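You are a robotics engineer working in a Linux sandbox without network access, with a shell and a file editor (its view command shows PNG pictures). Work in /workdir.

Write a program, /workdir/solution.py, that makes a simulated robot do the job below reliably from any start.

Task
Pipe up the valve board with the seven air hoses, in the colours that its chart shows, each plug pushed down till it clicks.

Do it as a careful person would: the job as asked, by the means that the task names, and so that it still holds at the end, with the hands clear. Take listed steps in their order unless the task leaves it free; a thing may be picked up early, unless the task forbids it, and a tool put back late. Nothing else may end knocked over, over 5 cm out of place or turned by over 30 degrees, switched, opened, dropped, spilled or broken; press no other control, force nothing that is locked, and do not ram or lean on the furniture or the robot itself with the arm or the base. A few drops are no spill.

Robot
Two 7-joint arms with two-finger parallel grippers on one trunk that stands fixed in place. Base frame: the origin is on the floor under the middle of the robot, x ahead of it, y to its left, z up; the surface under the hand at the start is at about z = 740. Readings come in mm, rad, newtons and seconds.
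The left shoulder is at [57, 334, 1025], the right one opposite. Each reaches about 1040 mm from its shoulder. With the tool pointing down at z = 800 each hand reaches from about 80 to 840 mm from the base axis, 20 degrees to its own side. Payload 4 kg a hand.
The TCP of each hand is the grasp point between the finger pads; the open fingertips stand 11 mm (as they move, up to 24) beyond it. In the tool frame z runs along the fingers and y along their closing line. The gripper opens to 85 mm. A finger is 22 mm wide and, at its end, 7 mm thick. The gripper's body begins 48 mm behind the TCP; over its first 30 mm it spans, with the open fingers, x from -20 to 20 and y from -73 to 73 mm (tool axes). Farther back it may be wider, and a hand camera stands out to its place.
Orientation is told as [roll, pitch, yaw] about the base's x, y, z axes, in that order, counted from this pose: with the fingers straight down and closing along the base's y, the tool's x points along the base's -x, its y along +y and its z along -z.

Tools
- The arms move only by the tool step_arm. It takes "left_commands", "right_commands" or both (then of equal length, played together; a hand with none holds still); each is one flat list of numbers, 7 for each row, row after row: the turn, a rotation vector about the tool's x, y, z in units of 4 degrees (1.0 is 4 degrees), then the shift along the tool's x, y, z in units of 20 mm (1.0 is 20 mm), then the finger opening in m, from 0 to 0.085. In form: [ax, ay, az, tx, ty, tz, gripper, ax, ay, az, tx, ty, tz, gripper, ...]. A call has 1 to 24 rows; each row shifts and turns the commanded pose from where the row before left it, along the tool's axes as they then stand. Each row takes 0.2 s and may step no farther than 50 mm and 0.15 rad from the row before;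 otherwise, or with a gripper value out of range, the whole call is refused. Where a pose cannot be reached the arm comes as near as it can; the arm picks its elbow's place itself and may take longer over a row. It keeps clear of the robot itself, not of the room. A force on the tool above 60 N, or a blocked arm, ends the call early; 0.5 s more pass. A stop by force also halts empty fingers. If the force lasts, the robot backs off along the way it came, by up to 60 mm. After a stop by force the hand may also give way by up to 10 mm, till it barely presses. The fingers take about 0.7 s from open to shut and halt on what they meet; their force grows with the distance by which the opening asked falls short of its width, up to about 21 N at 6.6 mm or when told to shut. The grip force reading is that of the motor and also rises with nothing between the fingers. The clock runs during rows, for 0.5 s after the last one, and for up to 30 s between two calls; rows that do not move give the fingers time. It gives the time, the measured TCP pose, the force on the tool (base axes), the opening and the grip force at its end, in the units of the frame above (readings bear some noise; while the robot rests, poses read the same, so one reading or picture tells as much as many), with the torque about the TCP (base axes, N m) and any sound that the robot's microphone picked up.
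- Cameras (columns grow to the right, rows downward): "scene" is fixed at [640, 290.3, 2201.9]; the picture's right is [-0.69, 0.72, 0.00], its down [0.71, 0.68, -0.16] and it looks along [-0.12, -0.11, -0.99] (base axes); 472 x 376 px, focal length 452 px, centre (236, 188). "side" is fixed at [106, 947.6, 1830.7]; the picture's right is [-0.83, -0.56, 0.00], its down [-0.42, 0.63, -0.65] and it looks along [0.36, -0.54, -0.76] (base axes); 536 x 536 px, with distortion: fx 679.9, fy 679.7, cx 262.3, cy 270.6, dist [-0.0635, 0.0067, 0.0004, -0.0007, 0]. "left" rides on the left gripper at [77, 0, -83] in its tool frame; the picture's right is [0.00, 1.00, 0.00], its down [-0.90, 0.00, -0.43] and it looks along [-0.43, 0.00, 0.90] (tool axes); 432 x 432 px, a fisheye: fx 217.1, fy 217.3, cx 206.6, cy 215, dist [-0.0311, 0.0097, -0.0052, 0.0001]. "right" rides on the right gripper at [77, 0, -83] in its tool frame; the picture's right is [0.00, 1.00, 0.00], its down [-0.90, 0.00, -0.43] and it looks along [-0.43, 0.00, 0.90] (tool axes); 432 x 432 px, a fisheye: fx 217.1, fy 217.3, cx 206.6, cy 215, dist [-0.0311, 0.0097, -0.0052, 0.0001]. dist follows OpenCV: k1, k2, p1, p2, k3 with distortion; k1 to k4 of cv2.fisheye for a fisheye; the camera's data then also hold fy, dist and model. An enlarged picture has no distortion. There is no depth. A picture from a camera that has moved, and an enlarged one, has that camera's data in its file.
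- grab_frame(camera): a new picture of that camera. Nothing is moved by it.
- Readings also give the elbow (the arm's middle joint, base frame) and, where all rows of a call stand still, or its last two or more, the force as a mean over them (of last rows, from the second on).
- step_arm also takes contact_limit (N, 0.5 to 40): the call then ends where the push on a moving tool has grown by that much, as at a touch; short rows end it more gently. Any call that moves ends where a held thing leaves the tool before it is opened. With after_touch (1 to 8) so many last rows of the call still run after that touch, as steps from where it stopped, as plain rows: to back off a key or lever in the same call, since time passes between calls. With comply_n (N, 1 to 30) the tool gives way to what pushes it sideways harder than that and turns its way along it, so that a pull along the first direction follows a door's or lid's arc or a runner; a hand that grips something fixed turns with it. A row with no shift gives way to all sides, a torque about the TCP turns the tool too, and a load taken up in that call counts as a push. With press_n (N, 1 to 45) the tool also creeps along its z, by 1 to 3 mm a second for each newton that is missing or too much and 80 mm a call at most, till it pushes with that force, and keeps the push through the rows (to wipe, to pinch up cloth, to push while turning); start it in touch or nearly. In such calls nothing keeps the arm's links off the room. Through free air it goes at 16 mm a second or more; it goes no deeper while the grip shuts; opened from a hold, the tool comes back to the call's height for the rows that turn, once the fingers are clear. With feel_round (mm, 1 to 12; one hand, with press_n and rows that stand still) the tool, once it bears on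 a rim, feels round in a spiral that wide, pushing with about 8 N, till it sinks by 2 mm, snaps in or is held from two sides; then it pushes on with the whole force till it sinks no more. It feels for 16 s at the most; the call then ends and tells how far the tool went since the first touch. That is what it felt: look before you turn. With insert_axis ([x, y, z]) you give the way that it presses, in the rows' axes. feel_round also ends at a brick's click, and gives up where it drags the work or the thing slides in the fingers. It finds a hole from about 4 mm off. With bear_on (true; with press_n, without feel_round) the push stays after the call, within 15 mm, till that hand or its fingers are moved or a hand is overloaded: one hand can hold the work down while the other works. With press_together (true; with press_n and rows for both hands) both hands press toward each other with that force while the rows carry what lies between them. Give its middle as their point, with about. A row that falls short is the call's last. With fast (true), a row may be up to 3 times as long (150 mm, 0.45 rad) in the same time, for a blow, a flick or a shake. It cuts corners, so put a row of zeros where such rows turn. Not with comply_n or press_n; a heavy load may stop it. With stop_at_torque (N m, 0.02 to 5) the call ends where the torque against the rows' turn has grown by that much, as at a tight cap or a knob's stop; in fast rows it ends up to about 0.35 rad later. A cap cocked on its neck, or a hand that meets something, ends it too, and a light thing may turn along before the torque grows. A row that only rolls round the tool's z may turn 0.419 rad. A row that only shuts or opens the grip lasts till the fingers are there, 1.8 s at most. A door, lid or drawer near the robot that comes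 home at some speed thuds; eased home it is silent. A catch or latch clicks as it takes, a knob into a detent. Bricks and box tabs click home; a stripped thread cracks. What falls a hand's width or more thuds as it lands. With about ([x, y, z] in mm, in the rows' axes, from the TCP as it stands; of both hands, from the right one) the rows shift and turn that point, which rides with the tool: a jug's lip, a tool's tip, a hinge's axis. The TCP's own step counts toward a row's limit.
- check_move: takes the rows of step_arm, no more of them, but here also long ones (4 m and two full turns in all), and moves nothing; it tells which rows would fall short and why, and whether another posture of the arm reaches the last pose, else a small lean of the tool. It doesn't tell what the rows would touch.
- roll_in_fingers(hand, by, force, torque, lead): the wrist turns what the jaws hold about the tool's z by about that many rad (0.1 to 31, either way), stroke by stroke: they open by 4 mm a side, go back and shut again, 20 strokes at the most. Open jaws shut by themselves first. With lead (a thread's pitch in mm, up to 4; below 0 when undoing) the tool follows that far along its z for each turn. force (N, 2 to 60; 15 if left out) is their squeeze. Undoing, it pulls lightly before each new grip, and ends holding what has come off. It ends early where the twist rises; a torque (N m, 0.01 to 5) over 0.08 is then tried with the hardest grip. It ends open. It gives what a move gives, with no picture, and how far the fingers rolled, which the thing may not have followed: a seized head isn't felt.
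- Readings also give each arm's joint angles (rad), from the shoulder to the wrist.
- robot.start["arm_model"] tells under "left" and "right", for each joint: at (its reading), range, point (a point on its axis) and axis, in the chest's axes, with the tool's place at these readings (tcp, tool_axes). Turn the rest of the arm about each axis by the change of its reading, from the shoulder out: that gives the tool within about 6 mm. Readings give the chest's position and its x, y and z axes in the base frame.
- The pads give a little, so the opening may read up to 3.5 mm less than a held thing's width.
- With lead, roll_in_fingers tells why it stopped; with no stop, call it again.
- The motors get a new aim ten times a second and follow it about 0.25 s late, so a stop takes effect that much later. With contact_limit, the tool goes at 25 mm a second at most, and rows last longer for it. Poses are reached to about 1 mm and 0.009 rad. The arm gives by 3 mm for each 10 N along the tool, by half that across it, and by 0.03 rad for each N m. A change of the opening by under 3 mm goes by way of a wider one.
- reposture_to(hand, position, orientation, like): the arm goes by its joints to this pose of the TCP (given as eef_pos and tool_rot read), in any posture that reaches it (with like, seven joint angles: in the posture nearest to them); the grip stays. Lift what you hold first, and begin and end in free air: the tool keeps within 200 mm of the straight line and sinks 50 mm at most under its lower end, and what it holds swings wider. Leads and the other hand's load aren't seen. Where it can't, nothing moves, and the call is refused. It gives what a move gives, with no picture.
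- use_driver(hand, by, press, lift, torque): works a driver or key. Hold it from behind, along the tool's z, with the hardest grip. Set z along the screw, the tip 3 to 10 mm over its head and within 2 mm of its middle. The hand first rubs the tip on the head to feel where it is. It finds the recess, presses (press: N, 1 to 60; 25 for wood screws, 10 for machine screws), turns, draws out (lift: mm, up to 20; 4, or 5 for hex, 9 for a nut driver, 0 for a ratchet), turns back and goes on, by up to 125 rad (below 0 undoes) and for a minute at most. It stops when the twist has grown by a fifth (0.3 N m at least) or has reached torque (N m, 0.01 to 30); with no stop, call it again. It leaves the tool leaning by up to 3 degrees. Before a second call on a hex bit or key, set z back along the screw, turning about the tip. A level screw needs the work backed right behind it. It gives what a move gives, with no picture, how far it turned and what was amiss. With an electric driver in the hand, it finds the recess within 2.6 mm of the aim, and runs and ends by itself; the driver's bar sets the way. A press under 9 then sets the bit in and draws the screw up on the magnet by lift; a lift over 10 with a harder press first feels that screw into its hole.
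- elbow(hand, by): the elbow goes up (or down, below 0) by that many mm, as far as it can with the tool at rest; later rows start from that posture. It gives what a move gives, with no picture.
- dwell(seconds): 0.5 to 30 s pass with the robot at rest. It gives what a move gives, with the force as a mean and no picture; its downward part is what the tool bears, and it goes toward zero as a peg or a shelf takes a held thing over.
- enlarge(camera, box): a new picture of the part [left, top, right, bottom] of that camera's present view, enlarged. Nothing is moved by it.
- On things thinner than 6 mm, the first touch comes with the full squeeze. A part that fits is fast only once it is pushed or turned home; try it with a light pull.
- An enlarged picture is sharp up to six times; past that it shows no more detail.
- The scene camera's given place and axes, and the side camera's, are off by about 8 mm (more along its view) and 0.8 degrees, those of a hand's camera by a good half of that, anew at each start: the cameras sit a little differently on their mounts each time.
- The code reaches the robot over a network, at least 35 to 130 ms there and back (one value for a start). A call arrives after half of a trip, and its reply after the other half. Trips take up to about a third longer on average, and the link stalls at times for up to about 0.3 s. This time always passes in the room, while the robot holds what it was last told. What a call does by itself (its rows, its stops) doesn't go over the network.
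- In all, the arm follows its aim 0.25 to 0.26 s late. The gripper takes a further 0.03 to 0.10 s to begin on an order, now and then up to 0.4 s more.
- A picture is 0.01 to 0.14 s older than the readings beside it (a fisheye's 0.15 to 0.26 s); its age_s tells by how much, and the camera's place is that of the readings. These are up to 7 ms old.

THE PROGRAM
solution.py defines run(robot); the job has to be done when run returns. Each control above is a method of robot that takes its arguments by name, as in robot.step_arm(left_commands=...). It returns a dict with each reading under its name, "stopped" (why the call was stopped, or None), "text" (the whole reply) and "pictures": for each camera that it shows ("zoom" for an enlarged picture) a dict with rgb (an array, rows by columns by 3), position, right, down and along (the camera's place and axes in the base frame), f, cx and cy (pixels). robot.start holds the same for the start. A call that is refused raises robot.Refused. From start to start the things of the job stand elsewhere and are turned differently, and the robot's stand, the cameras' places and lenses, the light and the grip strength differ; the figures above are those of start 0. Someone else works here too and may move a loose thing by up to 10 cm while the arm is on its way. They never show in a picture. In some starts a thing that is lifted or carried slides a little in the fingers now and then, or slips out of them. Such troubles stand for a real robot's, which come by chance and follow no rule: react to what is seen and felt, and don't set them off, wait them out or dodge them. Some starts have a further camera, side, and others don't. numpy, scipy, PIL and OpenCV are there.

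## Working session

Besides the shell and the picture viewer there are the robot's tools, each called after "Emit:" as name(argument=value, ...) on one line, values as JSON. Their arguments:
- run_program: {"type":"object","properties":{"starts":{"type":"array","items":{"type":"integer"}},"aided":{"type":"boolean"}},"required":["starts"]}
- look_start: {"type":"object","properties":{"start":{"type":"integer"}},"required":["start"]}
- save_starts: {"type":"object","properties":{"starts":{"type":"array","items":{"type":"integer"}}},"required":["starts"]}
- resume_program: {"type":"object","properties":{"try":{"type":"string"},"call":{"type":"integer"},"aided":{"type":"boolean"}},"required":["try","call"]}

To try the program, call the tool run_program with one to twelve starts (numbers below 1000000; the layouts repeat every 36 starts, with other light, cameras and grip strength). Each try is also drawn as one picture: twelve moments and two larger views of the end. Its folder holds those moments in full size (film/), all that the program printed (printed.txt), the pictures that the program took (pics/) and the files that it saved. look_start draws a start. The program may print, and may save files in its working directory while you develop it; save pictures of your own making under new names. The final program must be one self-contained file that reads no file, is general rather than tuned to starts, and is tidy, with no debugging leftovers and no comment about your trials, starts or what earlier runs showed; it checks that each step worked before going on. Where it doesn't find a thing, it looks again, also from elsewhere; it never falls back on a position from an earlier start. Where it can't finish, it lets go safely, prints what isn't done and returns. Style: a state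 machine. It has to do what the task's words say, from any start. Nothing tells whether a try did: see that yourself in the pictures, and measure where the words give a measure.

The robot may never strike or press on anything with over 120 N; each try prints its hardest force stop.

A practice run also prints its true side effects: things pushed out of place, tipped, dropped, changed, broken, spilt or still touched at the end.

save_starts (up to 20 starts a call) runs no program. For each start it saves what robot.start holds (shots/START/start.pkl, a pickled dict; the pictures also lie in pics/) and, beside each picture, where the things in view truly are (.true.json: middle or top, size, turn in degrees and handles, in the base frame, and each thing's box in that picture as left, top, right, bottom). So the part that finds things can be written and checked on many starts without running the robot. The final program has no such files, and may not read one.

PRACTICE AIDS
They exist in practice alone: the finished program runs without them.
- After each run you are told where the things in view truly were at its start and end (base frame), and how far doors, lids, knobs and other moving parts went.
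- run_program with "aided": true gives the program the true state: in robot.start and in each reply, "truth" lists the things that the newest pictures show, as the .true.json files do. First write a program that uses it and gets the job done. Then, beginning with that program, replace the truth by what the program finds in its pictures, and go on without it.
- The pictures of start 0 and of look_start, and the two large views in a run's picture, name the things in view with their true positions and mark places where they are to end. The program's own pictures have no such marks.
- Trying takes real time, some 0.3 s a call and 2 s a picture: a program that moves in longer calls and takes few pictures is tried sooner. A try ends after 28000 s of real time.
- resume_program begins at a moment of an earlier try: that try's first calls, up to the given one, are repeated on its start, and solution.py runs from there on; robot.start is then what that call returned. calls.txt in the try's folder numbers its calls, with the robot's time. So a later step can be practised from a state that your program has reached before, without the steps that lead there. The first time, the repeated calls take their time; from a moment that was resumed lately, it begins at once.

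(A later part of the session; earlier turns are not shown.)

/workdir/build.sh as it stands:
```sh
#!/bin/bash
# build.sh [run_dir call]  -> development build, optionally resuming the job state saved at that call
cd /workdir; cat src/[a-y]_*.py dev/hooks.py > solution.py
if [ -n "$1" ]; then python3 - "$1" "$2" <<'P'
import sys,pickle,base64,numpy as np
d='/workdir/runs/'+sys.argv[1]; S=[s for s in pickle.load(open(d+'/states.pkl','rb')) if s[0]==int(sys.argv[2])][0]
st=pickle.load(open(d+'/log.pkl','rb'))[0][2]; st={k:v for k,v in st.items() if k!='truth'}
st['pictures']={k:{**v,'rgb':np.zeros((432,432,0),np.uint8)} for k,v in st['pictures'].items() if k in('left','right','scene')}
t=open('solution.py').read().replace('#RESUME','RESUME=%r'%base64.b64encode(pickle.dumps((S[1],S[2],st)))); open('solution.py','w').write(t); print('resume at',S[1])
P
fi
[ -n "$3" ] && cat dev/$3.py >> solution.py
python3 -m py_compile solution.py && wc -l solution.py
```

```bash
cd /workdir && cat src/f_job.py
```

```text
TRAVEL_Z = 960.0


class Job:
    """The state machine: each state is a method that returns the next one."""

    def __init__(self, robot):
        self.robot = robot
        self.arms = Arms(robot)
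        self.board = self.planner = None
        self.seated = set()
        self.colour = self.ports = self.valve_hand = self.yaws = self.escort = None
        self.held = {}  # for each hand that holds a plug: where the plug is in its tool frame
        self.first_seen = {}  # and where its camera saw it right after the taking
        self.fit = []  # the hands whose grasp is fit for pushing in, in the order of their taking
        self.spoilt = set()  # the hands whose plug has slipped
        self.hand = self.plug = self.grasp = self.roll = self.seen_from = self.taking_yaw = self.standing_pose = None
        self.shunned, self.missed = {}, []
        self.troubles = 0

    def run(self):
        state = self.locate_board
        while state:
            self.note("state", state.__name__)
            try:
                state = state()
            except Trouble as trouble:
                self.note("TROUBLE", trouble)
                state = self.recover

    def note(self, *words):
        pass

    # Helpers

    def rest_pose(self, hand):
        q = pose(self.board.to_base([-120, SIDE[hand] * 330, TRAVEL_Z]), 0, SIDE[hand] * 90)
        return self.arms.drawn_in(hand, q)

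    def follow(self, speed=230.0, then=(), **ways):
        """Follows waypoints through free air, with the elbows set for them and for poses that come after."""
        self.arms.prepare({hand: [*way, *then] for hand, way in ways.items()})
        self.arms.go(speed, **ways)

    def carry(self, speed, then=(), **ways):
        """Follows waypoints as far as the arms reach, and checks that no plug was lost on the way."""
        self.follow(speed, then, **{hand: [self.arms.drawn_in(hand, q) for q in way] for hand, way in ways.items()})
        self.check_holding()

    def travel(self, height=TRAVEL_Z, speed=230.0, then=(), **targets):
        self.follow(speed, then, **{hand: self.arms.route(hand, q, height) for hand, q in targets.items()})

    def rest(self, *hands):
        away = {hand: self.rest_pose(hand) for hand in hands if length(self.arms.aim[hand] - self.rest_pose(hand)) > 5}
        if away:
            self.travel(**away)

    def anchor(self):
        """The port that already holds one end of the hose in work, or None."""
        return next((self.board.port(port) for port in self.ports.values() if port in self.seated), None)

    def survey(self, hand):
        """A picture of the table at one hand's side, and the loose plugs of the wanted colour in it."""
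        self.rest(hand)
        view = self.arms.look(hand)
        self.planner.note_chart(view, SIDE[hand])

        def hidden(grid):
            x, y, _ = np.moveaxis(self.board.to_board(grid), 2, 0)
            behind = x > np.where(np.abs(y) < 200, 50, self.planner.chart_edge[SIDE[hand]])
            return self.board.covers(grid) | behind | (np.abs(y) > 600) | ~view.past_fingers(grid)

        middle = self.board.to_base([-130, SIDE[hand] * 320, 0])[:2]
        plugs = find_plugs(view, self.colour, middle - 280, middle + 280, hidden=hidden)
        self.note("survey", hand, self.planner.chart_edge, plugs)
        return view, plugs

    def clutter(self, view, plug, grasp):
        """The share of the table under the fingers of a grasp that other plugs and hoses cover."""
        along, across = np.meshgrid(np.arange(-12, 12.1, 1.5), np.r_[-19:-9:1.5, 10:20:1.5])
        level = unit(plug.axis * [1, 1, 0])
        spots = plug.nose - np.sign(grasp.slant) * grasp.nose[0] * level + along[..., None] * level + across[..., None] * np.cross(UP, level)
        tints = [view.sample(likeness(view.rgb, colour), view.project(spots)) for colour in COLOURS]
        return float(np.mean((np.max(tints, axis=0) > 0.25) & ~self.board.covers(spots)))

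    def has_plug(self, hand):
        return 11 < self.arms.opening(hand) < 15

    def check_holding(self):
        for hand in self.held:
            if hand not in self.spoilt and not self.has_plug(hand):
                raise Trouble("the %s hand has no plug in its fingers" % hand)

    def holder(self):
        """Of two hands on the hose, the one that keeps its plug while the other takes a new grasp."""
        return min(self.held, key=lambda hand: (hand in self.spoilt, hand not in self.fit, hand == self.valve_hand))

    def close_on(self, hand, plug):
        self.arms.set_grip(hand, 0)
        self.held[hand] = plug.to_tool(self.arms.measured(hand)).centred()
        self.check_holding()

    def open(self, hand, opening):
        self.arms.set_grip(hand, opening)
        self.held.pop(hand, None)
        self.spoilt.discard(hand)
        self.fit = [other for other in self.fit if other != hand]

    def nose(self, hand):
        return self.held[hand].from_tool(self.arms.measured(hand)).nose

    def upright(self, hand, nose):
        return upright_pose(self.held[hand], nose, self.yaws[hand])

    def has_slid(self, hand):
        """Looks whether a plug has moved in the fingers since its taking, and notes where it is now."""
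        before = self.first_seen[hand]
        now = fit_carried(self.arms.look(hand, self.arms.point(hand, before.middle)), before)
        slid = length(now.at(TIP_LENGTH) - before.at(TIP_LENGTH)) > 2.2 or now.score < before.score - 0.12
        if slid:
            self.held[hand] = now.centred()
        self.note("in hand", hand, "SLID" if slid else "", round(now.score - before.score, 2), self.held[hand])
        return slid

    # States

    def locate_board(self):
        arms = self.arms
        self.board, match = find_board([View(self.robot.start["pictures"][hand], arms.measured(hand)[:3]) for hand in HANDS])
        self.planner = Planner(arms, self.board)
        self.planner.seated = self.seated
        arms.wall_y = self.board.origin[1] + WALL_Y
        for hand in HANDS:
            arms.raise_elbow(hand, np.r_[arms.aim[hand][:5], SIDE[hand] * 60])
        self.rest(*HANDS)
        return self.calibrate

    def calibrate(self):
        arms, boards = self.arms, []
        for hand in HANDS:
            side, sightings = SIDE[hand], []
            for place, pitch, yaw in (((-170, 50, 930), 0, 170), ((-100, 0, 880), 50, 90), ((-40, 30, 920), -20, 40)):
                q = arms.drawn_in(hand, pose(self.board.to_base(np.multiply(place, (1, side, 1))), pitch, side * yaw))
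                q[5] += arms.bearing(hand, q) if pitch < 0 else 0
                self.travel(height=920, **{hand: arms.drawn_in(hand, q)})
                view = arms.look(hand)
                holes = {port: find_hole(view, self.board.port(port), 15) for port in PORTS}
                sightings += [(view, port, pixel) for port, pixel in holes.items() if pixel is not None]
            board, arms.mount[hand], error = fit_board_and_mount(sightings, self.board)
            self.note("calibration", hand, len(sightings), board.origin, board.yaw, arms.mount[hand][0], error)
            boards.append(np.r_[board.origin[:2], board.yaw, board.origin[2]])
            self.rest(hand)
        self.board = self.planner.board = Board(*np.mean(boards, axis=0))
        return self.next_line

    def next_line(self):
        line = next((line for line in CHART if not self.seated >= set(line[:2])), None)
        if line is None:
            return self.finish
        valve, other, self.colour, self.valve_hand = line
        self.ports = {self.valve_hand: valve, OTHER[self.valve_hand]: other}
        self.troubles, self.missed = 0, []
        for hand in HANDS:
            self.arms.raise_elbow(hand, self.arms.aim[hand])
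        self.plan_valve()
        return self.decide

    def plan_valve(self):
        hand, port = self.valve_hand, self.ports[self.valve_hand]
        yaw = self.planner.best_insertion(hand, port, SIDE[hand] * 270, self.shunned.get(port, ()))
        self.escort, other_yaw = self.planner.best_escort(hand, port, yaw)
        self.yaws = {hand: yaw, OTHER[hand]: other_yaw}
        self.note("line", port, hand, round(yaw), round(other_yaw), self.escort)

    def decide(self):
        """Chooses the next step from what the hands hold and what is plugged in."""
        if self.seated >= set(self.ports.values()):
            return self.next_line
        if self.anchor() is not None:
            return self.bring_to_cylinder if self.fit else self.finish
        if not self.held:
            return self.find_plug
        if self.spoilt == set(self.held):
            return self.lay_down
        if len(self.held) == 1:
            return self.hang
        return self.bring_to_valve if self.fit == [OTHER[self.valve_hand], self.valve_hand] else self.let_hang

    def find_plug(self):
        for hand in (self.valve_hand, OTHER[self.valve_hand]):
            view, plugs = self.survey(hand)
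            options = []
            for plug in plugs:
                cost, roll = self.planner.best_grasp(hand, plug, BY_BODY)
                cost += 300 * self.clutter(view, plug, BY_BODY) + 50 * max(0.7 - plug.score, 0)
                cost += sum(100 for place in self.missed if length(place - plug.middle) < 15)
                options.append((cost, plug, roll))
            cost, self.plug, self.roll = min(options, key=lambda option: option[0], default=(np.inf, None, 0))
            if cost < np.inf:
                self.hand, self.grasp, self.seen_from = hand, BY_BODY, view.position
                self.note("way", round(cost), self.plug, hand, self.roll)
                return self.pick
        raise Trouble("no %s plug found" % self.colour)

    def pick(self):
        arms, hand, plug = self.arms, self.hand, self.plug
        planned = self.planner.grasp_pose(hand, plug, self.grasp, self.roll)

        def grasp_pose():
            q = self.planner.grasp_pose(hand, plug, self.grasp, self.roll)
            return np.r_[q[:5], q[5] + 360 * np.round((planned[5] - q[5]) / 360)]

        self.missed.append(plug.middle)
        aside = unit(np.cross(UP, plug.axis))
        aside *= np.sign(aside @ (arms.shoulder[hand] - plug.nose))
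        arms.grip[hand] = 21.0 if self.grasp.slant > 0 else 18.0
        self.travel(height=920, then=[planned], **{hand: arms.drawn_in(hand, shifted(planned, 85 * UP + 65 * aside))})
        views = [arms.look(hand, plug.middle, 60)]
        sight = (self.seen_from - plug.middle) / (self.seen_from - plug.middle)[2]
        guesses = [plug.dipped(dip).shifted(sight * rise) for rise, dip in ((0, 0), (4, 15), (10, 0), (14, 20), (25, 30))]
        plug = best_fit(views, guesses, spread=(20, 20, 5), lean=0.1)
        self.note("first look", plug)
        if plug.score < 0.5:
            raise Trouble("the plug is not where it lay")
        arms.go(**{hand: [shifted(grasp_pose(), 60 * UP), shifted(grasp_pose(), 30 * UP)]})
        views.append(arms.look(hand, plug.middle))
        plug = fit_plug(views, plug)
        self.note("second look", plug)
        if plug.score < 0.4:
            raise Trouble("the two looks at the plug disagree")
        if plug.gap(self.board) < 4:
            sight = views[-1].position - plug.nose
            plug = plug.shifted(-plug.gap(self.board) * sight / sight[2])
        arms.go(100, **{hand: shifted(grasp_pose(), 14 * UP)})
        arms.settle(hand, shifted(grasp_pose(), 14 * UP))
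        arms.move(options={"contact_limit": 6}, **{hand: grasp_pose()})
        self.note("down", grasp_pose(), arms.measured(hand) - grasp_pose(), arms.force(hand), bool(arms.reading["stopped"]))
        self.close_on(hand, plug)
        arms.go(120, **{hand: arms.drawn_in(hand, shifted(arms.aim[hand], 50 * UP))})
        self.check_holding()
        self.missed.pop()
        return self.decide

    def plan_hang(self, holder):
        """Chooses where a hand is to stand the free plug on the table, and the other hand's yaw for taking it."""
        self.standing_pose, self.taking_yaw = self.planner.best_hang(holder, self.held[holder], self.yaws,
                                                                     self.arms.aim[holder][:3], self.missed)
        self.note("hang", holder, self.standing_pose, self.taking_yaw)

    def hang(self):
        """Lifts the held plug till the other one hangs free, and brings that over its place on the table."""
        arms, (holder,) = self.arms, self.held
        self.plan_hang(holder)
        start, fresh = arms.aim[holder], holder not in self.fit
        top = shifted(self.standing_pose, (SHEDDING_LIFT if fresh else 120) * UP)
        share = np.linspace(0, 1, 9)[1:, None]
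        way = start + np.minimum(1.3 * share, 1) * (top - start)
        way[:, :2] = start[:2] + fresh * 50 * heading(start[5])[:2] * np.sin(np.pi * share)
        way[:, 2:3] = start[2] + share * (top - start)[2]
        self.rest(OTHER[holder])
        self.carry(140, **{holder: way})
        self.carry(140, **{holder: [top, shifted(self.standing_pose, CLEAR_LIFT * UP)]})
        return self.take

    def let_hang(self):
        """One hand goes up with its plug, and the other brings its end under it and lets go."""
        arms, holder = self.arms, self.holder()
        giver = OTHER[holder]
        self.plan_hang(holder)
        raised = shifted(self.standing_pose, CLEAR_LIFT * UP)
        below = dangling(self.held[holder], raised)
        end = pose(below.nose + 60 * UP - 60 * heading(self.taking_yaw), -30, self.taking_yaw, BY_BODY.nose)
        if giver in self.fit:
            end = upright_pose(SLANTED, below.nose + 25 * UP - 20 * heading(self.taking_yaw), self.taking_yaw)
        share = np.linspace(0, 1, 9)[1:, None]
        ways = {hand: arms.aim[hand] + share * (q - arms.aim[hand]) for hand, q in ((holder, raised), (giver, end))}
        if arms.aim[giver][2] > arms.aim[holder][2] + 100:
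            ways[giver][:, :3] += 190 * np.sin(np.pi * share) * unit(0.6 * heading(raised[5]) + [0, SIDE[giver], 0])
            ways[giver][:, 4] = np.clip(ways[giver][:, 4], -30, 30)
        self.carry(160, **ways)
        self.open(giver, 45)
        arms.go(120, **{giver: arms.drawn_in(giver, drawn_back(arms.aim[giver], 45))})
        return self.take

    def take(self):
        """The free plug is stood on its tip; the free hand looks at it from two sides and takes it in the slanted grasp."""
        arms, (holder,), yaw = self.arms, self.held, self.taking_yaw
        taker, expected = OTHER[holder], dangling(self.held[holder], self.standing_pose).shifted(SLACK * UP)
        self.missed.append(expected.nose)
        looks = [viewing_pose(taking_pose(expected, yaw + way)) for way in (-25, 25, 0)]
        aside = min(looks[:2], key=lambda q: self.planner.strain(taker, q) + self.planner.meeting(taker, q, self.standing_pose))
        looks = [arms.drawn_in(taker, q) for q in (aside, looks[2])]
        self.carry(30, **{holder: [self.standing_pose]})
        self.carry(6, **{holder: [shifted(self.standing_pose, (SLACK + 8) * UP), self.standing_pose]})
        way = [looks[0]]
        if length((arms.aim[taker] - looks[0])[:2]) > 200:
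            above = np.r_[(looks[0][:3] - 15 * heading(looks[0][5]))[:2], TRAVEL_Z, looks[0][3:]]
            way = [np.r_[0.6 * arms.aim[taker][:2] + 0.4 * above[:2], above[2:]], above] + way
        arms.grip[taker] = 60.0
        self.carry(230, then=[looks[1], taking_pose(expected, yaw)], **{taker: way})
        views = [arms.look(taker, expected.middle, 90)]
        self.note("expected", expected)
        for count in range(1, 5):
            self.carry(230, **{taker: [looks[count % 2]]})
            views = [views[-1], arms.look(taker, expected.middle, 90)]
            plug = find_hanging(views, expected)
            self.note("taker sees", plug)
            if plug.score > 0.55:
                break
        else:
            raise Trouble("no plug is seen to stand under the hose")
        self.hand, self.plug = taker, plug
        return self.grip_standing

    def grip_standing(self):
        """Shuts the fingers on the standing plug, and once more where it then does not sit well in them."""
        arms, hand, plug = self.arms, self.hand, self.plug
        height = plug.at(TIP_LENGTH)[2] - TABLE_Z
        if abs(height) < 2.5:
            plug = plug.shifted(-height * UP)
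        arms.grip[hand] = 28.0
        for attempt in range(3):
            q = taking_pose(plug, self.taking_yaw)
            askew = angle_between(plug.to_tool(q).axis, SLANTED.axis)
            if askew > 12 or self.planner.room(q) < -3 or self.planner.strain(hand, q) == np.inf:
                raise Trouble("the plug does not stand well for taking")
            if attempt == 0:
                arms.go(150, **{hand: shifted(drawn_back(q, 45), -10 * heading(q[5]))})
            arms.go(60, **{hand: q})
            arms.settle(hand, q)
            self.close_on(hand, plug)
            seen = fit_taken(arms.look(hand, plug.middle), plug, arms.measured(hand))
            self.held[hand], self.first_seen[hand] = seen.centred(), seen
            self.note("in hand", hand, "taken", seen)
            if seen.score > 0.62 and length(self.held[hand].middle - SLANTED.middle) < 3.5 and abs(seen.slant - SLANTED.slant) < 9:
                self.fit.append(hand)
                self.missed.pop()
                self.carry(50, **{hand: [shifted(arms.aim[hand], 30 * UP)]})
                return self.decide
            if seen.score > 0.62:
                plug = self.held[hand].from_tool(arms.measured(hand))
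            self.open(hand, 28)
        raise Trouble("the plug does not come to sit well in the fingers")

    def escorted(self, nose):
        """The poses that bring the valve plug to a point while the other hand holds the hose up and away."""
        return {hand: self.upright(hand, nose + (hand != self.valve_hand) * self.escort) for hand in HANDS}

    def bring_to_valve(self):
        self.hand = self.valve_hand
        port = self.board.port(self.ports[self.hand])
        stops = [self.escorted(np.r_[place[:2], CROSSING_Z]) for place in (self.nose(self.hand), port)]
        self.carry(160, **{hand: [stop[hand] for stop in stops] for hand in HANDS})
        self.carry(100, **{hand: [q] for hand, q in self.escorted(port + 20 * UP).items()})
        self.fit = [hand for hand in self.fit if not self.has_slid(hand)]
        if len(self.fit) < 2:
            raise Trouble("a plug has slid in the fingers")
        return self.insert

    def bring_to_cylinder(self):
        (hand,) = self.fit
        self.hand, name = hand, self.ports[OTHER[self.valve_hand]]
        port = self.board.port(name)
        self.yaws[hand] = self.planner.best_insertion(hand, name, azimuth(self.anchor() - port), self.shunned.get(name, ()))
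        self.note("cylinder", name, round(self.yaws[hand]), round(azimuth(self.anchor() - port)))
        self.carry(140, then=[self.upright(hand, port)], **{hand: [self.upright(hand, port + 150 * UP)]})
        self.carry(80, **{hand: [self.upright(hand, port + 20 * UP)]})
        self.has_slid(hand)
        return self.insert

    def insert(self):
        """Sets the plug's tip into its port, by feel where it meets the rim, and pushes it down till it clicks."""
        arms, hand = self.arms, self.hand
        name = self.ports[self.valve_hand if self.anchor() is None else OTHER[self.valve_hand]]
        port = self.board.port(name)
        for attempt in range(3):
            if attempt:
                side = port + 18 * heading(self.yaws[hand] + (180, 90)[attempt - 1])
                arms.go(40, **{hand: shifted(arms.aim[hand], (port + 25 * UP - self.nose(hand)) * UP)})
                self.has_slid(hand)
                arms.go(40, **{hand: [self.upright(hand, place + height * UP)
                                      for place, height in ((side, 25), (side, 14), (1.5 * port - 0.5 * side, 14), (port, 15))]})
            arms.settle(hand, self.upright(hand, port + 16 * UP), within=0.5)
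            arms.move(options={"contact_limit": 3}, **{hand: self.upright(hand, port + 4 * UP)})
            self.note("entered", name, self.nose(hand) - port, arms.force(hand), bool(arms.reading["stopped"]))
            if self.nose(hand)[2] > port[2] + 8:
                arms.feel_down(hand, 6, 6)
                self.note("felt", name, self.nose(hand) - port)
            self.check_holding()
            off = self.nose(hand) - port
            if "snap" not in arms.heard and off[2] < 8.5 and length(off[:2]) < 6:
                inward = unit((arms.shoulder[hand] - port) * [1, 1, 0])
                arms.move(options={"contact_limit": 24}, **{hand: shifted(arms.measured(hand), 4 * inward - (off[2] + 15) * UP)})
                self.note("pushed", name, self.nose(hand) - port, arms.heard, arms.force(hand))
            if "snap" in arms.heard:
                self.seated.add(name)
                return self.release
        self.shunned.setdefault(name, []).append(self.yaws[hand])
        raise Trouble("the plug did not click into " + name)

    def release(self):
        arms, hand = self.arms, self.hand
        arms.go(**{hand: arms.measured(hand)})
        self.note("peek")
        self.open(hand, 24)
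        back = shifted(drawn_back(arms.aim[hand], 70), -15 * heading(arms.aim[hand][5]))
        way = [drawn_back(arms.aim[hand], 35), back, np.r_[back[:2], TRAVEL_Z, back[3:]]]
        arms.go(50, options={"contact_limit": 4}, **{hand: [arms.drawn_in(hand, q) for q in way]})
        self.rest(hand)
        self.note("peek")
        return self.decide

    def lay_down(self):
        """Lays the hose on the bare table and lets go of it."""
        arms = self.arms
        if len(self.held) == 2:
            self.open(min(HANDS, key=arms.opening), 45)
        (hand,) = self.held
        if arms.opening(hand) > 0.7:
            start = arms.aim[hand]
            side = np.sign(self.board.to_board(start[:3])[1]) if abs(self.board.to_board(start[:3])[1]) > 200 else SIDE[hand]
            far, near = (arms.unwound(hand, pose(self.board.to_base([x, side * y, z]), -20, SIDE[hand] * (90 if side == SIDE[hand] else 0)))
                         for x, y, z in ((-60, 300, 1150), (-200, 280, 785)))
            self.carry(140, **{hand: [np.r_[start[:2], 1150, start[3:]], far, near]})
        self.open(hand, 45)
        self.carry(120, **{hand: [drawn_back(arms.aim[hand], 45)]})
        return self.decide

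    def recover(self):
        """Takes stock of the hands after a step that did not work, and brings them up into free air."""
        arms = self.arms
        self.troubles += 1
        if self.troubles > 8:
            return self.finish
        self.spoilt |= {hand for hand in self.held if not self.has_plug(hand)}
        self.fit = [hand for hand in self.fit if hand not in self.spoilt]
        for hand in list(self.spoilt):
            if arms.opening(hand) < 0.7 or arms.opening(hand) > 15:
                self.open(hand, 30)
        for hand in set(HANDS) - set(self.held):
            if arms.aim[hand][2] < 900:
                self.follow(100, **{hand: [arms.drawn_in(hand, drawn_back(arms.aim[hand], 70))]})
        low = [hand for hand in self.held if self.board.covers(arms.aim[hand][:3]) and arms.aim[hand][2] < 950]
        if low:
            rise = (990 - min(arms.aim[hand][2] for hand in low)) * UP
            self.carry(100, **{hand: [shifted(arms.aim[hand], rise)] for hand in self.held})
        if self.anchor() is None:
            self.plan_valve()
        return self.decide

    def finish(self):
        missing = [port for line in CHART for port in line[:2] if port not in self.seated]
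        print("Not plugged in: " + ", ".join(missing) if missing else "All seven hoses are plugged in.")
        return None


def run(robot):
    Job(robot).run()
```

```bash
cd /workdir && cat src/b_board.py src/c_held.py src/c_plugs.py; cat dev/hooks.py dev/n.sh dev/pics.py dev/all.sh
```

```text
def find_board(views):
    """Rough place of the board, a light plate on a dark table with a blue block, and how well it matches."""
    cell = 4.0
    grid = level_grid((100, -700), (1200, 700), PLATE_Z, cell)
    light, blue, count = (np.zeros(grid.shape[:2], np.float32) for _ in range(3))
    for view in views:
        pixels = view.project(grid)
        seen = view.shows(pixels)
        grey = view.sample(view.rgb, pixels).min(axis=2).astype(np.float32)
        light += seen * np.clip((grey - 125) / 30, -1, 1)
        rgb = view.sample(view.rgb, view.project(grid + UP * 30)).astype(np.float32)
        blue += seen * np.clip((rgb[..., 2] - rgb[..., 0] - 20) / 30, 0, 1)
        count += seen
    light, blue = light / np.maximum(count, 1), blue / np.maximum(count, 1)
    half = 80
    spots = level_grid((-half * cell,) * 2, ((half + 1) * cell,) * 2, 0, cell)
    best = (-np.inf, None)
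    for yaw in np.arange(-30, 30.1, 2):
        x, y, _ = np.moveaxis(Board(0, 0, yaw).to_board(spots), 2, 0)
        depth = np.minimum(x - PLATE[0], np.minimum(y - PLATE[2], PLATE[3] - y))
        rim = (np.sign(depth) * (np.abs(depth) < 24) * (x < -20)).astype(np.float32)
        block = (np.hypot(x - PORTS["AIR"][0], y - PORTS["AIR"][1]) < 22).astype(np.float32)
        score = (cv2.filter2D(light, -1, rim / np.abs(rim).sum(), borderType=cv2.BORDER_CONSTANT)
                 + 0.3 * cv2.filter2D(blue, -1, block / block.sum(), borderType=cv2.BORDER_CONSTANT))
        i, j = np.unravel_index(score.argmax(), score.shape)
        if score[i, j] > best[0]:
            best = (float(score[i, j]), Board(*grid[i, j, :2], yaw))
    return best[1], best[0]


def find_hole(view, guess, reach):
    """The pixel of a port's dark hole within reach (mm) of a guessed place, or None."""
    cell = 0.25
    half = reach + 8
    grid = level_grid(guess[:2] - half, guess[:2] + half, guess[2], cell)
    pixels = view.project(grid)
    if not view.shows(view.project(guess), 15):
        return None
    grey = view.sample(view.rgb, pixels).astype(np.float32).mean(axis=2)
    radius = np.hypot(*np.mgrid[-28:29, -28:29]) * cell
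    match = cv2.matchTemplate(grey, np.clip(radius - HOLE_R, -0.5, 0.5).astype(np.float32), cv2.TM_CCOEFF_NORMED,
                              mask=(radius < 7).astype(np.float32))
    match = np.nan_to_num(match, posinf=0)
    i, j = np.unravel_index(match.argmax(), match.shape)
    if match[i, j] < 0.75:
        return None
    centre = grid[i + 28, j + 28]
    spokes = np.array([heading(a) for a in range(0, 360, 10)])
    steps = np.arange(2.5, 5.55, 0.1)
    whole = view.rgb.astype(np.float32).mean(axis=2)
    for _ in range(2):
        profile = view.sample(whole, view.project(centre + spokes[:, None] * steps[:, None]))
        rise = np.maximum(np.diff(profile, axis=1), 0) ** 2 + 1e-6
        rim = rise @ (steps[:-1] + 0.05) / rise.sum(axis=1)
        design = np.c_[spokes[:, :2], np.ones(len(spokes))]
        fit = np.linalg.lstsq(design, rim, rcond=None)[0]
        centre = centre + np.r_[fit[:2], 0]
    if np.std(rim - design @ fit) > 0.15 or abs(fit[2] - HOLE_R) > 0.5:
        return None
    return view.project(centre)


def fit_board_and_mount(sightings, board):
    """The board's place and the camera's mount that best explain (view, port, pixel) sightings of one hand."""
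    def unpack(x):
        return Board(*x[:4]), (CAMERA_AT + x[4:7], turn(x[7:10]) @ CAMERA_AXES)

    def errors(x):
        fitted, mount = unpack(x)
        misses = [(view.mounted(mount).project(fitted.port(name)) - pixel) * 2000 / view.f
                  for view, name, pixel in sightings]
        return np.r_[np.ravel(misses), x[3] / 0.1, x[4:7] / 5, x[7:10] / 0.01]

    start = np.r_[board.origin[:2], board.yaw, np.zeros(7)]
    fit = least_squares(errors, start, loss="soft_l1", x_scale=np.r_[np.ones(7), np.full(3, 0.005)])
    return (*unpack(fit.x), float(np.median(np.abs(fit.fun))))


# A held plug's edges as its hand's camera sees them. Rims: station, radius, weight, and whether the side toward the
# hose is the lighter one (1) or may be either (0). Sides: two stations and a radius.
RIMS = ((11.6, 2.9, 0.6, 0), (-0.6, 6.6, 1.5, 0), (-26.7, 6.0, 0.7, 1), (-28.3, 5.9, 0.7, 0), (-28.1, 3.7, 0.7, 0),
        (-34.7, 3.35, 1.5, 1))
SIDES = ((4, 10, 3.5), (-6, -2, 6.25), (-26, -15, 6.0), (-34, -30, 3.55))


def held_edges():
    """Points along the edges and their normals, each as station, way toward the camera and way along the closing line."""
    angles, zero = np.linspace(-1.1, 1.1, 9), np.zeros(9)
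    edges = [(np.c_[zero + s, r * np.cos(angles), r * np.sin(angles)], np.c_[zero + 1, zero, zero]) for s, r, _, _ in RIMS]
    edges += [(np.c_[np.linspace(a, b, 9), zero + r * r / 130, zero + sign * r], np.c_[zero, zero, zero + sign])
              for a, b, r in SIDES for sign in (-1, 1)]
    return np.array(edges).swapaxes(0, 1).reshape(2, -1, 3)


def held_scores(view, noses, axes, gap):
    """How well each of many places of a plug between the fingers explains the edges in a view in the tool frame."""
    points, normals = held_edges()
    scale = view.f / length(noses.mean(axis=0) - view.position)
    image = cv2.GaussianBlur(np.log(view.rgb.astype(np.float32) + 20), (0, 0), 0.6 * gap * scale)
    frames = np.stack([axes, axes[:, ::-1] * [1, 0, -1], np.tile([0, 1, 0], (len(axes), 1))], axis=1)
    rear, front = (view.sample(image, view.project(noses[:, None] + (points + k * normals) @ frames)) for k in (-gap, gap))
    steps = (rear - front).reshape(len(noses), -1, 9, 3).mean(axis=2)
    weights, signed = np.r_[np.array(RIMS)[:, 2:], [(0.35, 0)] * 2 * len(SIDES)].T
    sizes = np.linalg.norm(steps, axis=2) * (steps.sum(axis=2) * signed >= 0)
    return sizes / (sizes + 0.12) @ weights / weights.sum()


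def fit_held(view, guess, doubt, sideways):
    """Where a plug is between the fingers; doubt(noses, axes) weighs against places that are unlikely."""
    view, chance = view.in_tool_frame(), np.random.default_rng(0)
    sight = unit((guess.middle - view.position) * [1, 0, 1])
    ways = np.array([sight[::-1] * [1, 0, -1], sight, [0, 1, 0]])

    def places(x):
        slants = (guess.slant + x[:, 3]) * DEG
        axes = np.c_[np.sin(slants), np.zeros(len(x)), np.cos(slants)]
        return guess.middle + x[:, :3] @ ways + axes * BODY_LENGTH / 2, axes

    x = np.array(list(itertools.product(0.35 * np.arange(-30, 31), range(-12, 13, 3), sideways, range(-30, 31, 2))), float)
    x = x[np.argsort(doubt(*places(x)))[:12000]]
    for gap, kept in ((0.35, 60), (0.25, 20), (0.2, 5), (0.2, 1)):
        scores = held_scores(view, *places(x), gap)
        order = np.argsort(doubt(*places(x)) - scores)[:kept]
        best = x[order]
        scatter = chance.normal(size=(kept, 2400 // kept, 4)) * np.array([0.6, 4, 0.6, 3]) * gap
        x = np.vstack([best, (best[:, None] + scatter).reshape(-1, 4)])
    (nose,), (axis,) = places(best)
    return Plug(guess.colour, nose, axis, float(scores[order[0]]))


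def surprise(off, usual):
    return 0.02 * np.log1p((off / usual) ** 2)


def fit_taken(view, standing, q):
    """The plug in the fingers that have just shut on it, its tip being still where it stood."""
    guess, up = standing.to_tool(q).centred(), tool_axes(q[3:])[2]

    def doubt(noses, axes):
        tips = noses + TIP_LENGTH * axes - guess.at(TIP_LENGTH)
        return (1.5 * surprise(tips @ up, 1.0) + 0.5 * surprise(np.linalg.norm(tips, axis=1), 5)
                + surprise(np.linalg.norm(axes - guess.axis, axis=1), 8 * DEG))

    return fit_held(view, guess, doubt, (-0.8, -0.4, 0, 0.4, 0.8))


def fit_carried(view, held):
    """The plug in the fingers, where it may have slid along itself or turned since it was last seen."""
    def doubt(noses, axes):
        shifts = noses - axes * BODY_LENGTH / 2 - held.middle
        along = shifts @ held.axis
        return (surprise(along, 1.5) + surprise(np.linalg.norm(shifts - along[:, None] * held.axis, axis=1), 0.7)
                + surprise(np.linalg.norm(axes - held.axis, axis=1), 4 * DEG))

    return fit_held(view, held, doubt, (0,))


# A plug, along its axis from the front of its coloured body (its nose).
TIP_LENGTH, TIP_R = 12.0, 4.0
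BODY_LENGTH, BODY_R = 28.0, 6.5
FERRULE_LENGTH, FERRULE_R = 7.0, 3.75
HOSE_LENGTH = 350.0
LYING_Z = TABLE_Z + BODY_R
COLOURS = ("red", "blue", "white")


class Plug:
    """A plug's colour, its nose and the direction in which its tip points."""

    def __init__(self, colour, nose, axis, score=0.0):
        self.colour = colour
        self.nose = np.asarray(nose, float)
        self.axis = unit(axis)
        self.score = score

    def at(self, station):
        return self.nose + station * self.axis

    @property
    def middle(self):
        return self.at(-BODY_LENGTH / 2)

    def from_tool(self, q):
        """This plug, given in the frame of a tool at a pose, in the base frame."""
        return Plug(self.colour, q[:3] + tool_axes(q[3:]) @ self.nose, tool_axes(q[3:]) @ self.axis, self.score)

    def to_tool(self, q):
        return Plug(self.colour, (self.nose - q[:3]) @ tool_axes(q[3:]), self.axis @ tool_axes(q[3:]), self.score)

    def slid(self, by):
        return Plug(self.colour, self.at(by), self.axis)

    def shifted(self, by):
        return Plug(self.colour, self.nose + by, self.axis, self.score)

    def dipped(self, dip):
        axis = unit(self.axis * [1, 1, 0]) * np.cos(dip * DEG) - UP * np.sin(dip * DEG)
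        return Plug(self.colour, self.middle + axis * BODY_LENGTH / 2, axis)

    def centred(self):
        """In a tool's frame: as the closing fingers leave it."""
        return Plug(self.colour, self.nose * [1, 0, 1], self.axis * [1, 0, 1])

    def gap(self, board):
        """In the base frame: how far its lowest point is above the table or the plate."""
        ends = np.array([self.at(station) for station in (TIP_LENGTH, 0, -BODY_LENGTH)])
        return float(np.min(ends[:, 2] - np.array([TIP_R, BODY_R, BODY_R]) * np.cos(self.dip * DEG) - board.floor(ends)))

    @property
    def slant(self):
        """In a tool's frame: the angle from the fingers' direction toward the camera."""
        return float(np.degrees(np.arctan2(self.axis[0], self.axis[2])))

    @property
    def dip(self):
        """In the base frame: how far the tip points below the level."""
        return float(np.degrees(np.arcsin(-self.axis[2])))


def likeness(rgb, colour, upright=False):
    """How much each pixel looks like a hose colour: 0 for the table, about 1 for a plug, which is dimmer upright."""
    red, green, blue = np.moveaxis(rgb.astype(np.float32), -1, 0)
    if colour == "red":
        return np.maximum(red - np.maximum(green, blue) - 10, 0) / 130
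    if colour == "blue":
        return np.maximum(blue - red - 15, 0) / 120
    least, most = np.minimum(np.minimum(red, green), blue), np.maximum(np.maximum(red, green), blue)
    light = least - np.maximum(most - least - 20, 0)
    if upright:
        table = max(float(np.median(least[:len(least) // 2])), 30.0)
        return np.clip((light / table - 1.1) / 1.1, 0, 1) - np.clip((light / table - 2.9) / 1.2, 0, 0.5)
    return np.maximum(light - 80, 0) / 140


def plug_masks(yaw, cell):
    """Filters about the middle of a plug's body that lies along a yaw: its quarters, and its surroundings."""
    half = int(24 / cell)
    spots = np.dstack(np.mgrid[-half:half + 1, -half:half + 1]) * cell
    along, across = spots @ heading(yaw)[:2], spots @ heading(yaw + 90)[:2]

    def box(a, b, c, d):
        mask = (np.clip(np.minimum(along - a, b - along) / cell + 0.5, 0, 1)
                * np.clip(np.minimum(across - c, d - across) / cell + 0.5, 0, 1))
        return (mask / mask.sum()).astype(np.float32)

    quarters = [box(a, a + 10, c, c + 3) for a in (-12.5, 2.5) for c in (-5.5, 2.5)]
    flanks = (box(-13, 13, 8, 11) + box(-13, 13, -11, -8)) / 2
    shoulders = sum(box(a, a + 5, c, c + 3) for a in (-21, 16) for c in (-7.5, 4.5)) / 4
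    return quarters, 0.6 * flanks + 0.4 * shoulders


def plug_scores(tint, cell, yaws):
    """For a picture of a plane: how much a plug's body shows at each place, and at which of some yaws."""
    scores = []
    for yaw in yaws:
        quarters, round_it = plug_masks(yaw, cell)
        body = np.min([cv2.filter2D(tint, -1, mask) for mask in quarters], axis=0)
        scores.append(body - cv2.filter2D(tint, -1, round_it))
    return np.max(scores, axis=0), np.array(yaws)[np.argmax(scores, axis=0)]


def hanging_sights(view, expected):
    """Lines of sight to what looks most like an upright plug near an expected place."""
    cell = 1.0
    up, right = np.mgrid[-50:50:cell, -100:100:cell]
    grid = expected.middle + up[..., None] * UP + right[..., None] * unit(np.cross(UP, expected.middle - view.position))
    grid = expected.middle + (grid - expected.middle) * [1, 1, 1.5]
    pixels = view.project(grid)
    tint = view.sample(likeness(view.rgb, expected.colour, True), pixels) * view.shows(pixels)
    sights = []
    for scale in (0.75, 1.0, 1.3):
        score = plug_scores(cv2.resize(tint, None, fx=1, fy=1.5), scale * cell, (-15, 0, 15))[0]
        score = cv2.resize(score, tint.shape[::-1])
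        peaks = np.argwhere((score == cv2.dilate(score, np.ones((21, 21), np.uint8))) & (score > 0.05))
        sights += [(score[i, j], unit(grid[i, j] - view.position)) for i, j in peaks]
    chosen = []
    for score, sight in sorted(sights, key=lambda sight: -sight[0]):
        if len(chosen) < 5 and all(angle_between(sight, other) > 2.5 for _, other in chosen):
            chosen.append((score, sight))
    return chosen


def find_hanging(views, expected):
    """The plug that hangs tip down near an expected place, by the crossing of its sights in two views."""
    guesses = []
    for (a, one), (b, other) in itertools.product(*(hanging_sights(view, expected) for view in views)):
        steps = np.linalg.lstsq(np.c_[one, -other], views[1].position - views[0].position, rcond=None)[0]
        ends = views[0].position + steps[0] * one, views[1].position + steps[1] * other
        middle = np.mean(ends, axis=0)
        off = (middle - expected.middle) / [100, 100, 20]
        guesses.append((a + b - length(ends[0] - ends[1]) / 15 - off @ off, middle))
    guesses.sort(key=lambda guess: -guess[0])
    return best_fit(views, [expected.shifted(middle - expected.middle) for _, middle in guesses[:4]] or [expected])


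def find_plugs(view, colour, low, high, z=LYING_Z, hidden=None):
    """Plugs of a colour that lie about level at a height within a box of the base frame, best first."""
    cell = 1.5
    grid = level_grid(low, high, z, cell)
    pixels = view.project(grid)
    best, best_yaw = plug_scores(view.sample(likeness(view.rgb, colour), pixels) * view.shows(pixels), cell, range(0, 180, 10))
    if hidden is not None:
        best[hidden(grid)] = 0
    plugs = []
    while best.max() > (0.42 if colour == "white" else 0.25) and len(plugs) < 8:
        i, j = np.unravel_index(best.argmax(), best.shape)
        middle, axis = grid[i, j], heading(best_yaw[i, j])
        if hose_showing(view, colour, middle, axis) > hose_showing(view, colour, middle, -axis):
            axis = -axis
        plugs.append(Plug(colour, middle + axis * BODY_LENGTH / 2, axis, float(best[i, j])))
        offset = grid - middle
        best[(np.abs(offset @ axis) < 26) & (np.abs(offset @ np.cross(UP, axis)) < 10)] = 0
    return plugs


def hose_showing(view, colour, middle, way):
    """How clearly a hose leaves a plug's body in a direction."""
    tint = likeness(view.rgb, colour)
    across = unit(np.cross(way, view.position - middle))
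    run = np.arange(0, 16, 1.0)[:, None]
    lines = np.array([middle + way * (27 + run) + across * (offset + bend * run)
                      for offset in np.arange(-4, 4.1, 1.0) for bend in (-0.3, -0.15, 0, 0.15, 0.3)])
    centre, left, right = (view.sample(tint, view.project(lines + k * across)) for k in (0, -4.5, 4.5))
    return float((centre - (left + right) / 2).mean(axis=1).max())


def body_outline(plug, eye):
    """Points of the edge of a plug's coloured body as seen from an eye, and for each a point just outside."""
    toward = eye - plug.nose
    station = toward @ plug.axis
    distance = length(toward - station * plug.axis)
    near = unit(toward - station * plug.axis)
    side = np.cross(plug.axis, near)
    points, outward = [], []
    for sign in (-1, 1):
        normal = near * BODY_R / distance + sign * side * np.sqrt(1 - (BODY_R / distance) ** 2)
        for s in np.linspace(2.5, BODY_LENGTH - 2.5, 10):
            points.append(plug.at(-s) + BODY_R * normal)
            outward.append(normal)
    for end, way, metal in ((0, 1, TIP_R), (-BODY_LENGTH, -1, FERRULE_R)):
        face_shows = way * (station - end) > 0
        for across in (-4.9, -4.4, -2.5, -1.2, 0, 1.2, 2.5, 4.4, 4.9):
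            radius = metal if face_shows and abs(across) < metal else BODY_R - 0.6
            depth = np.sqrt(radius ** 2 - across ** 2) * (-1 if face_shows and abs(across) > metal else 1)
            points.append(plug.at(end) + across * side + depth * near)
            outward.append(way * plug.axis)
    return np.array(points), np.array(points) + np.array(outward)


def edge_marks(view, tint, plug, reach):
    """For each outline point: the pixel of the picture's edge near it, the edge's normal and its strength."""
    points, outside = body_outline(plug, view.position)
    pixels = view.project(points)
    normals = unit(view.project(outside) - pixels)
    scale = view.f / length(plug.middle - view.position)
    gap = max(1.0, 0.3 * scale)
    offsets = np.arange(-reach * scale - 1, reach * scale + 1.01, 0.25)
    inner, outer = (view.sample(tint, pixels[:, None] + normals[:, None] * (offsets + k)[:, None]) for k in (-gap, gap))
    drop = np.maximum(inner - outer, 0)
    peak = (drop * (1 - 0.4 * (offsets / offsets[-1]) ** 2)).argmax(axis=1)
    weight = drop ** 3 * (np.abs(offsets - offsets[peak][:, None]) < 1.5 * gap) + 1e-9
    found = pixels + normals * (weight @ offsets / weight.sum(axis=1))[:, None]
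    strength = np.clip(drop.max(axis=1) / 0.3, 0, 1) * view.shows(found)
    return found, normals / scale, strength


def fit_plug(views, plug, spread=(20, 20, 20), lean=0.3):
    """Fits a plug to the edges in some views; its score is the least share of its outline that a view confirms."""
    tints = [cv2.GaussianBlur(likeness(view.rgb, plug.colour, plug.dip > 55), (0, 0), 0.8) for view in views]
    level = unit(np.cross(UP + [1e-3, 0, 0], plug.axis))
    swings = np.array([level, np.cross(plug.axis, level)])

    def moved(x):
        axis = unit(plug.axis + x[3:] @ swings)
        return Plug(plug.colour, plug.middle + x[:3] + axis * BODY_LENGTH / 2, axis)

    def misses(x, marks):
        return [((view.project(body_outline(moved(x), view.position)[0]) - found) * normals).sum(axis=1)
                for view, (found, normals, _) in zip(views, marks)]

    def errors(x, marks):
        weighted = [miss * strength / 0.15 for miss, (_, _, strength) in zip(misses(x, marks), marks)]
        return np.concatenate(weighted + [x / np.r_[spread, 0.5, lean]])

    x = np.zeros(5)
    for reach in (4.0, 2.5, 1.2, 0.7):
        marks = [edge_marks(view, tint, moved(x), reach) for view, tint in zip(views, tints)]
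        x = least_squares(errors, x, args=(marks,), loss="soft_l1", x_scale=[1, 1, 1, 0.05, 0.05], max_nfev=8).x
    fitted = moved(x)
    fitted.score = min(float(np.mean((np.abs(miss) < 0.5) * strength))
                       for miss, (_, _, strength) in zip(misses(x, marks), marks))
    return fitted


def best_fit(views, guesses, **limits):
    return max((fit_plug(views, guess, **limits) for guess in guesses), key=lambda plug: plug.score)


import pickle as _pk, time as _tm, traceback as _tb
np.set_printoptions(linewidth=200,suppress=True,precision=1)
class Logged:
    def __init__(s,robot):
        s._r=robot; s.start=robot.start; s.Refused=robot.Refused; s.log=[('start',{},robot.start)]; s.t0=_tm.time(); s.f=open('notes.txt','w'); s.clock=0; s.truth=None; s.npic=0
    def __getattr__(s,name):
        def f(**k):
            r=getattr(s._r,name)(**k); s.log.append((name,k,r)); s.clock=r.get('clock',s.clock); s.truth=r.get('truth',s.truth)
            for l in r['text'].split('\n'):
                if 'heard' in l or 'out of reach' in l or 'first touch' in l: s.write('   >>',l[:260])
            if r['stopped'] and 'as much as was asked' not in r['stopped']: s.write('   STOP',r['stopped'][:200])
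            for h in HANDS:
                if h+'_wrist_force' in r and length(r[h+'_wrist_force'])>6: s.write('   force',h,r[h+'_wrist_force'])
            return r
        return f
    def write(s,*w): print('%3d %5.1f %4.0f'%(len(s.log)-1,s.clock,_tm.time()-s.t0),*w,file=s.f,flush=True)
    def save(s): _pk.dump(s.log,open('log.pkl','wb'))
Plug.__repr__=lambda p:'<%s %s az%.0f dip%.0f sl%.0f s%.2f%s>'%(p.colour,p.nose,azimuth(p.axis),p.dip,p.slant,p.score,'') if length(p.nose)<100 else '<%s %s az%.0f dip%.0f s%.2f%s>'%(p.colour,p.nose,azimuth(p.axis),p.dip,p.score,'')
def _note(self,*w):
    R=self.robot; extra=[]
    if w[0]=='peek':
        p=SCENE or R._r.start['pictures'].get('scene')
        if p:
            d=(self.board.to_base([-70,0,820])-p['position'])@np.column_stack([p[k] for k in('right','down','along')]); u,v=(np.array([p['cx'],p['cy']])+p['f']*d[:2]/d[2]).astype(int).tolist()
            R.enlarge(camera='scene',box=[u-80,v-80,u+80,v+80])
        return
    if w[0] in('in hand','second look','taker sees') and R.truth:
        p=w[-1]; h=w[1] if w[0]=='in hand' else None
        if h: p=p.from_tool(self.arms.measured(h))
        T=[t for t in R.truth if t['name']==p.colour+' hose plug']
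        if T:
            t=min(T,key=lambda t:length(t['centre']-p.at(-11.5))); d=t['centre']-p.at(-11.5)
            if h: d=d@tool_axes(self.arms.measured(h)[3:])
            if length(d)<40: extra=['| T-e',d,'tilt %d/%d'%(t['tilt'],round(90-p.dip))]
    R.write(*[round(x,2) if isinstance(x,float) else x for x in w],*extra)
    if w[0]=='state': R.states.append((len(R.log)-1,w[1],_pk.dumps(_enc(self))))
Job.note=_note
Arms.note=lambda s,*w:s.robot.write(*w)
def _enc(o):
    if isinstance(o,(Job,Arms,Planner,Board,Plug)):
        return {'__c':type(o).__name__,'d':{k:_enc(v) for k,v in o.__dict__.items() if k not in('robot','mate','reading','linkage') and not callable(v) and not (isinstance(o,Planner) and k in('arms','board'))}}
    if isinstance(o,dict): return {k:_enc(v) for k,v in o.items()}
    if isinstance(o,(list,tuple)): return type(o)(_enc(v) for v in o)
    return o
def _dec(o):
    if isinstance(o,dict) and '__c' in o:
        x=object.__new__(globals()[o['__c']]); x.mate=None; x.curl=0; x.__dict__.update({k:_dec(v) for k,v in o['d'].items()}); return x
    if isinstance(o,dict): return {k:_dec(v) for k,v in o.items()}
    if isinstance(o,(list,tuple)): return type(o)(_dec(v) for v in o)
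    return o
RESUME=SCENE=None
#RESUME
def run(robot):
    robot=Logged(robot); robot.states=[]
    try:
        if RESUME:
            import base64
            name,blob,start=_pk.loads(base64.b64decode(RESUME)); globals()['SCENE']=start['pictures'].get('scene'); real=robot.start; robot.start=start; job=Job(robot)
            old=_dec(_pk.loads(blob)); job.arms.__dict__.update(old.arms.__dict__); old.arms=job.arms
            job.planner=Planner(job.arms,old.board); job.planner.__dict__.update(old.planner.__dict__); old.planner=job.planner; job.planner.seated=old.seated
            job.__dict__.update(old.__dict__); job.arms.reading=real if 'left_eef_pos' in real else robot.dwell(seconds=0.5)
            job.locate_board=getattr(job,name); job.run()
        else: Job(robot).run()
    except SystemExit: pass
    except Exception: robot.write(_tb.format_exc()); print('CRASH',_tb.format_exc()[-300:])
    finally: robot.save(); _pk.dump(robot.states,open('states.pkl','wb'))
#!/bin/bash
# n.sh run [pattern]: compact notes
grep -v " state \|survey\|calibration\| down \|first look\|over port\|heard: snap$\|   force" /workdir/runs/$1/notes.txt | grep -E "${2:-.}" | sed -E 's/ +/ /g; s/^ ?([0-9]+) [0-9.]+ [0-9]+/\1/' | cut -c1-${W:-150}
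# pics.py size cols run:lo-hi ... : all pictures in those call ranges
import pickle,cv2,numpy as np,sys
size,c=int(sys.argv[1]),int(sys.argv[2]); ims=[]
for a in sys.argv[3:]:
    run,rs=a.split(':'); log=pickle.load(open('/workdir/runs/%s/log.pkl'%run,'rb'))
    for r in rs.split(','):
        lo,hi=(list(map(int,r.split('-')))*2)[:2]
        for n in range(lo,min(hi+1,len(log))):
            if log[n][2]['pictures']:
                im=cv2.resize(list(log[n][2]['pictures'].values())[0]['rgb'],(size,size),interpolation=cv2.INTER_AREA).copy(); cv2.putText(im,run[9:]+':'+str(n),(4,16),0,0.6,(255,255,0),2); ims.append(im)
c=min(c,len(ims))
while len(ims)%c: ims.append(np.zeros_like(ims[0]))
cv2.imwrite('/workdir/v/m.png',np.vstack([np.hstack(ims[i:i+c]) for i in range(0,len(ims),c)])[...,::-1])
cd /workdir/dev; (python3 fake.py $(seq -s, 0 17) $@ > /tmp/f1 & python3 fake.py $(seq -s, 18 35) $@ > /tmp/f2; wait); cat /tmp/f1 /tmp/f2 | grep -v "^All" | grep -v "rep[0-9]* $" | cut -c1-260
```

```bash
cd /workdir && ./build.sh && (bash dev/all.sh | cut -c1-140 | head -20)
```

```text
1569 solution.py
1 [752. 112.] t725 cpu8 rep16 2A bring_to_valve wall 9; 2B let_hang wall 21; 1B bring_to_valve rj7 0; 3A let_hang arms 1; P bring_to_valve r
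28 [652.  16.] t705 cpu8 rep3 2A take rj7 3
31 [604. -44.] t700 cpu7 rep4 P take rj7 2
32 [596.   8.] t707 cpu7 rep9 1B take rj7 0; 1A take rj7 0
```

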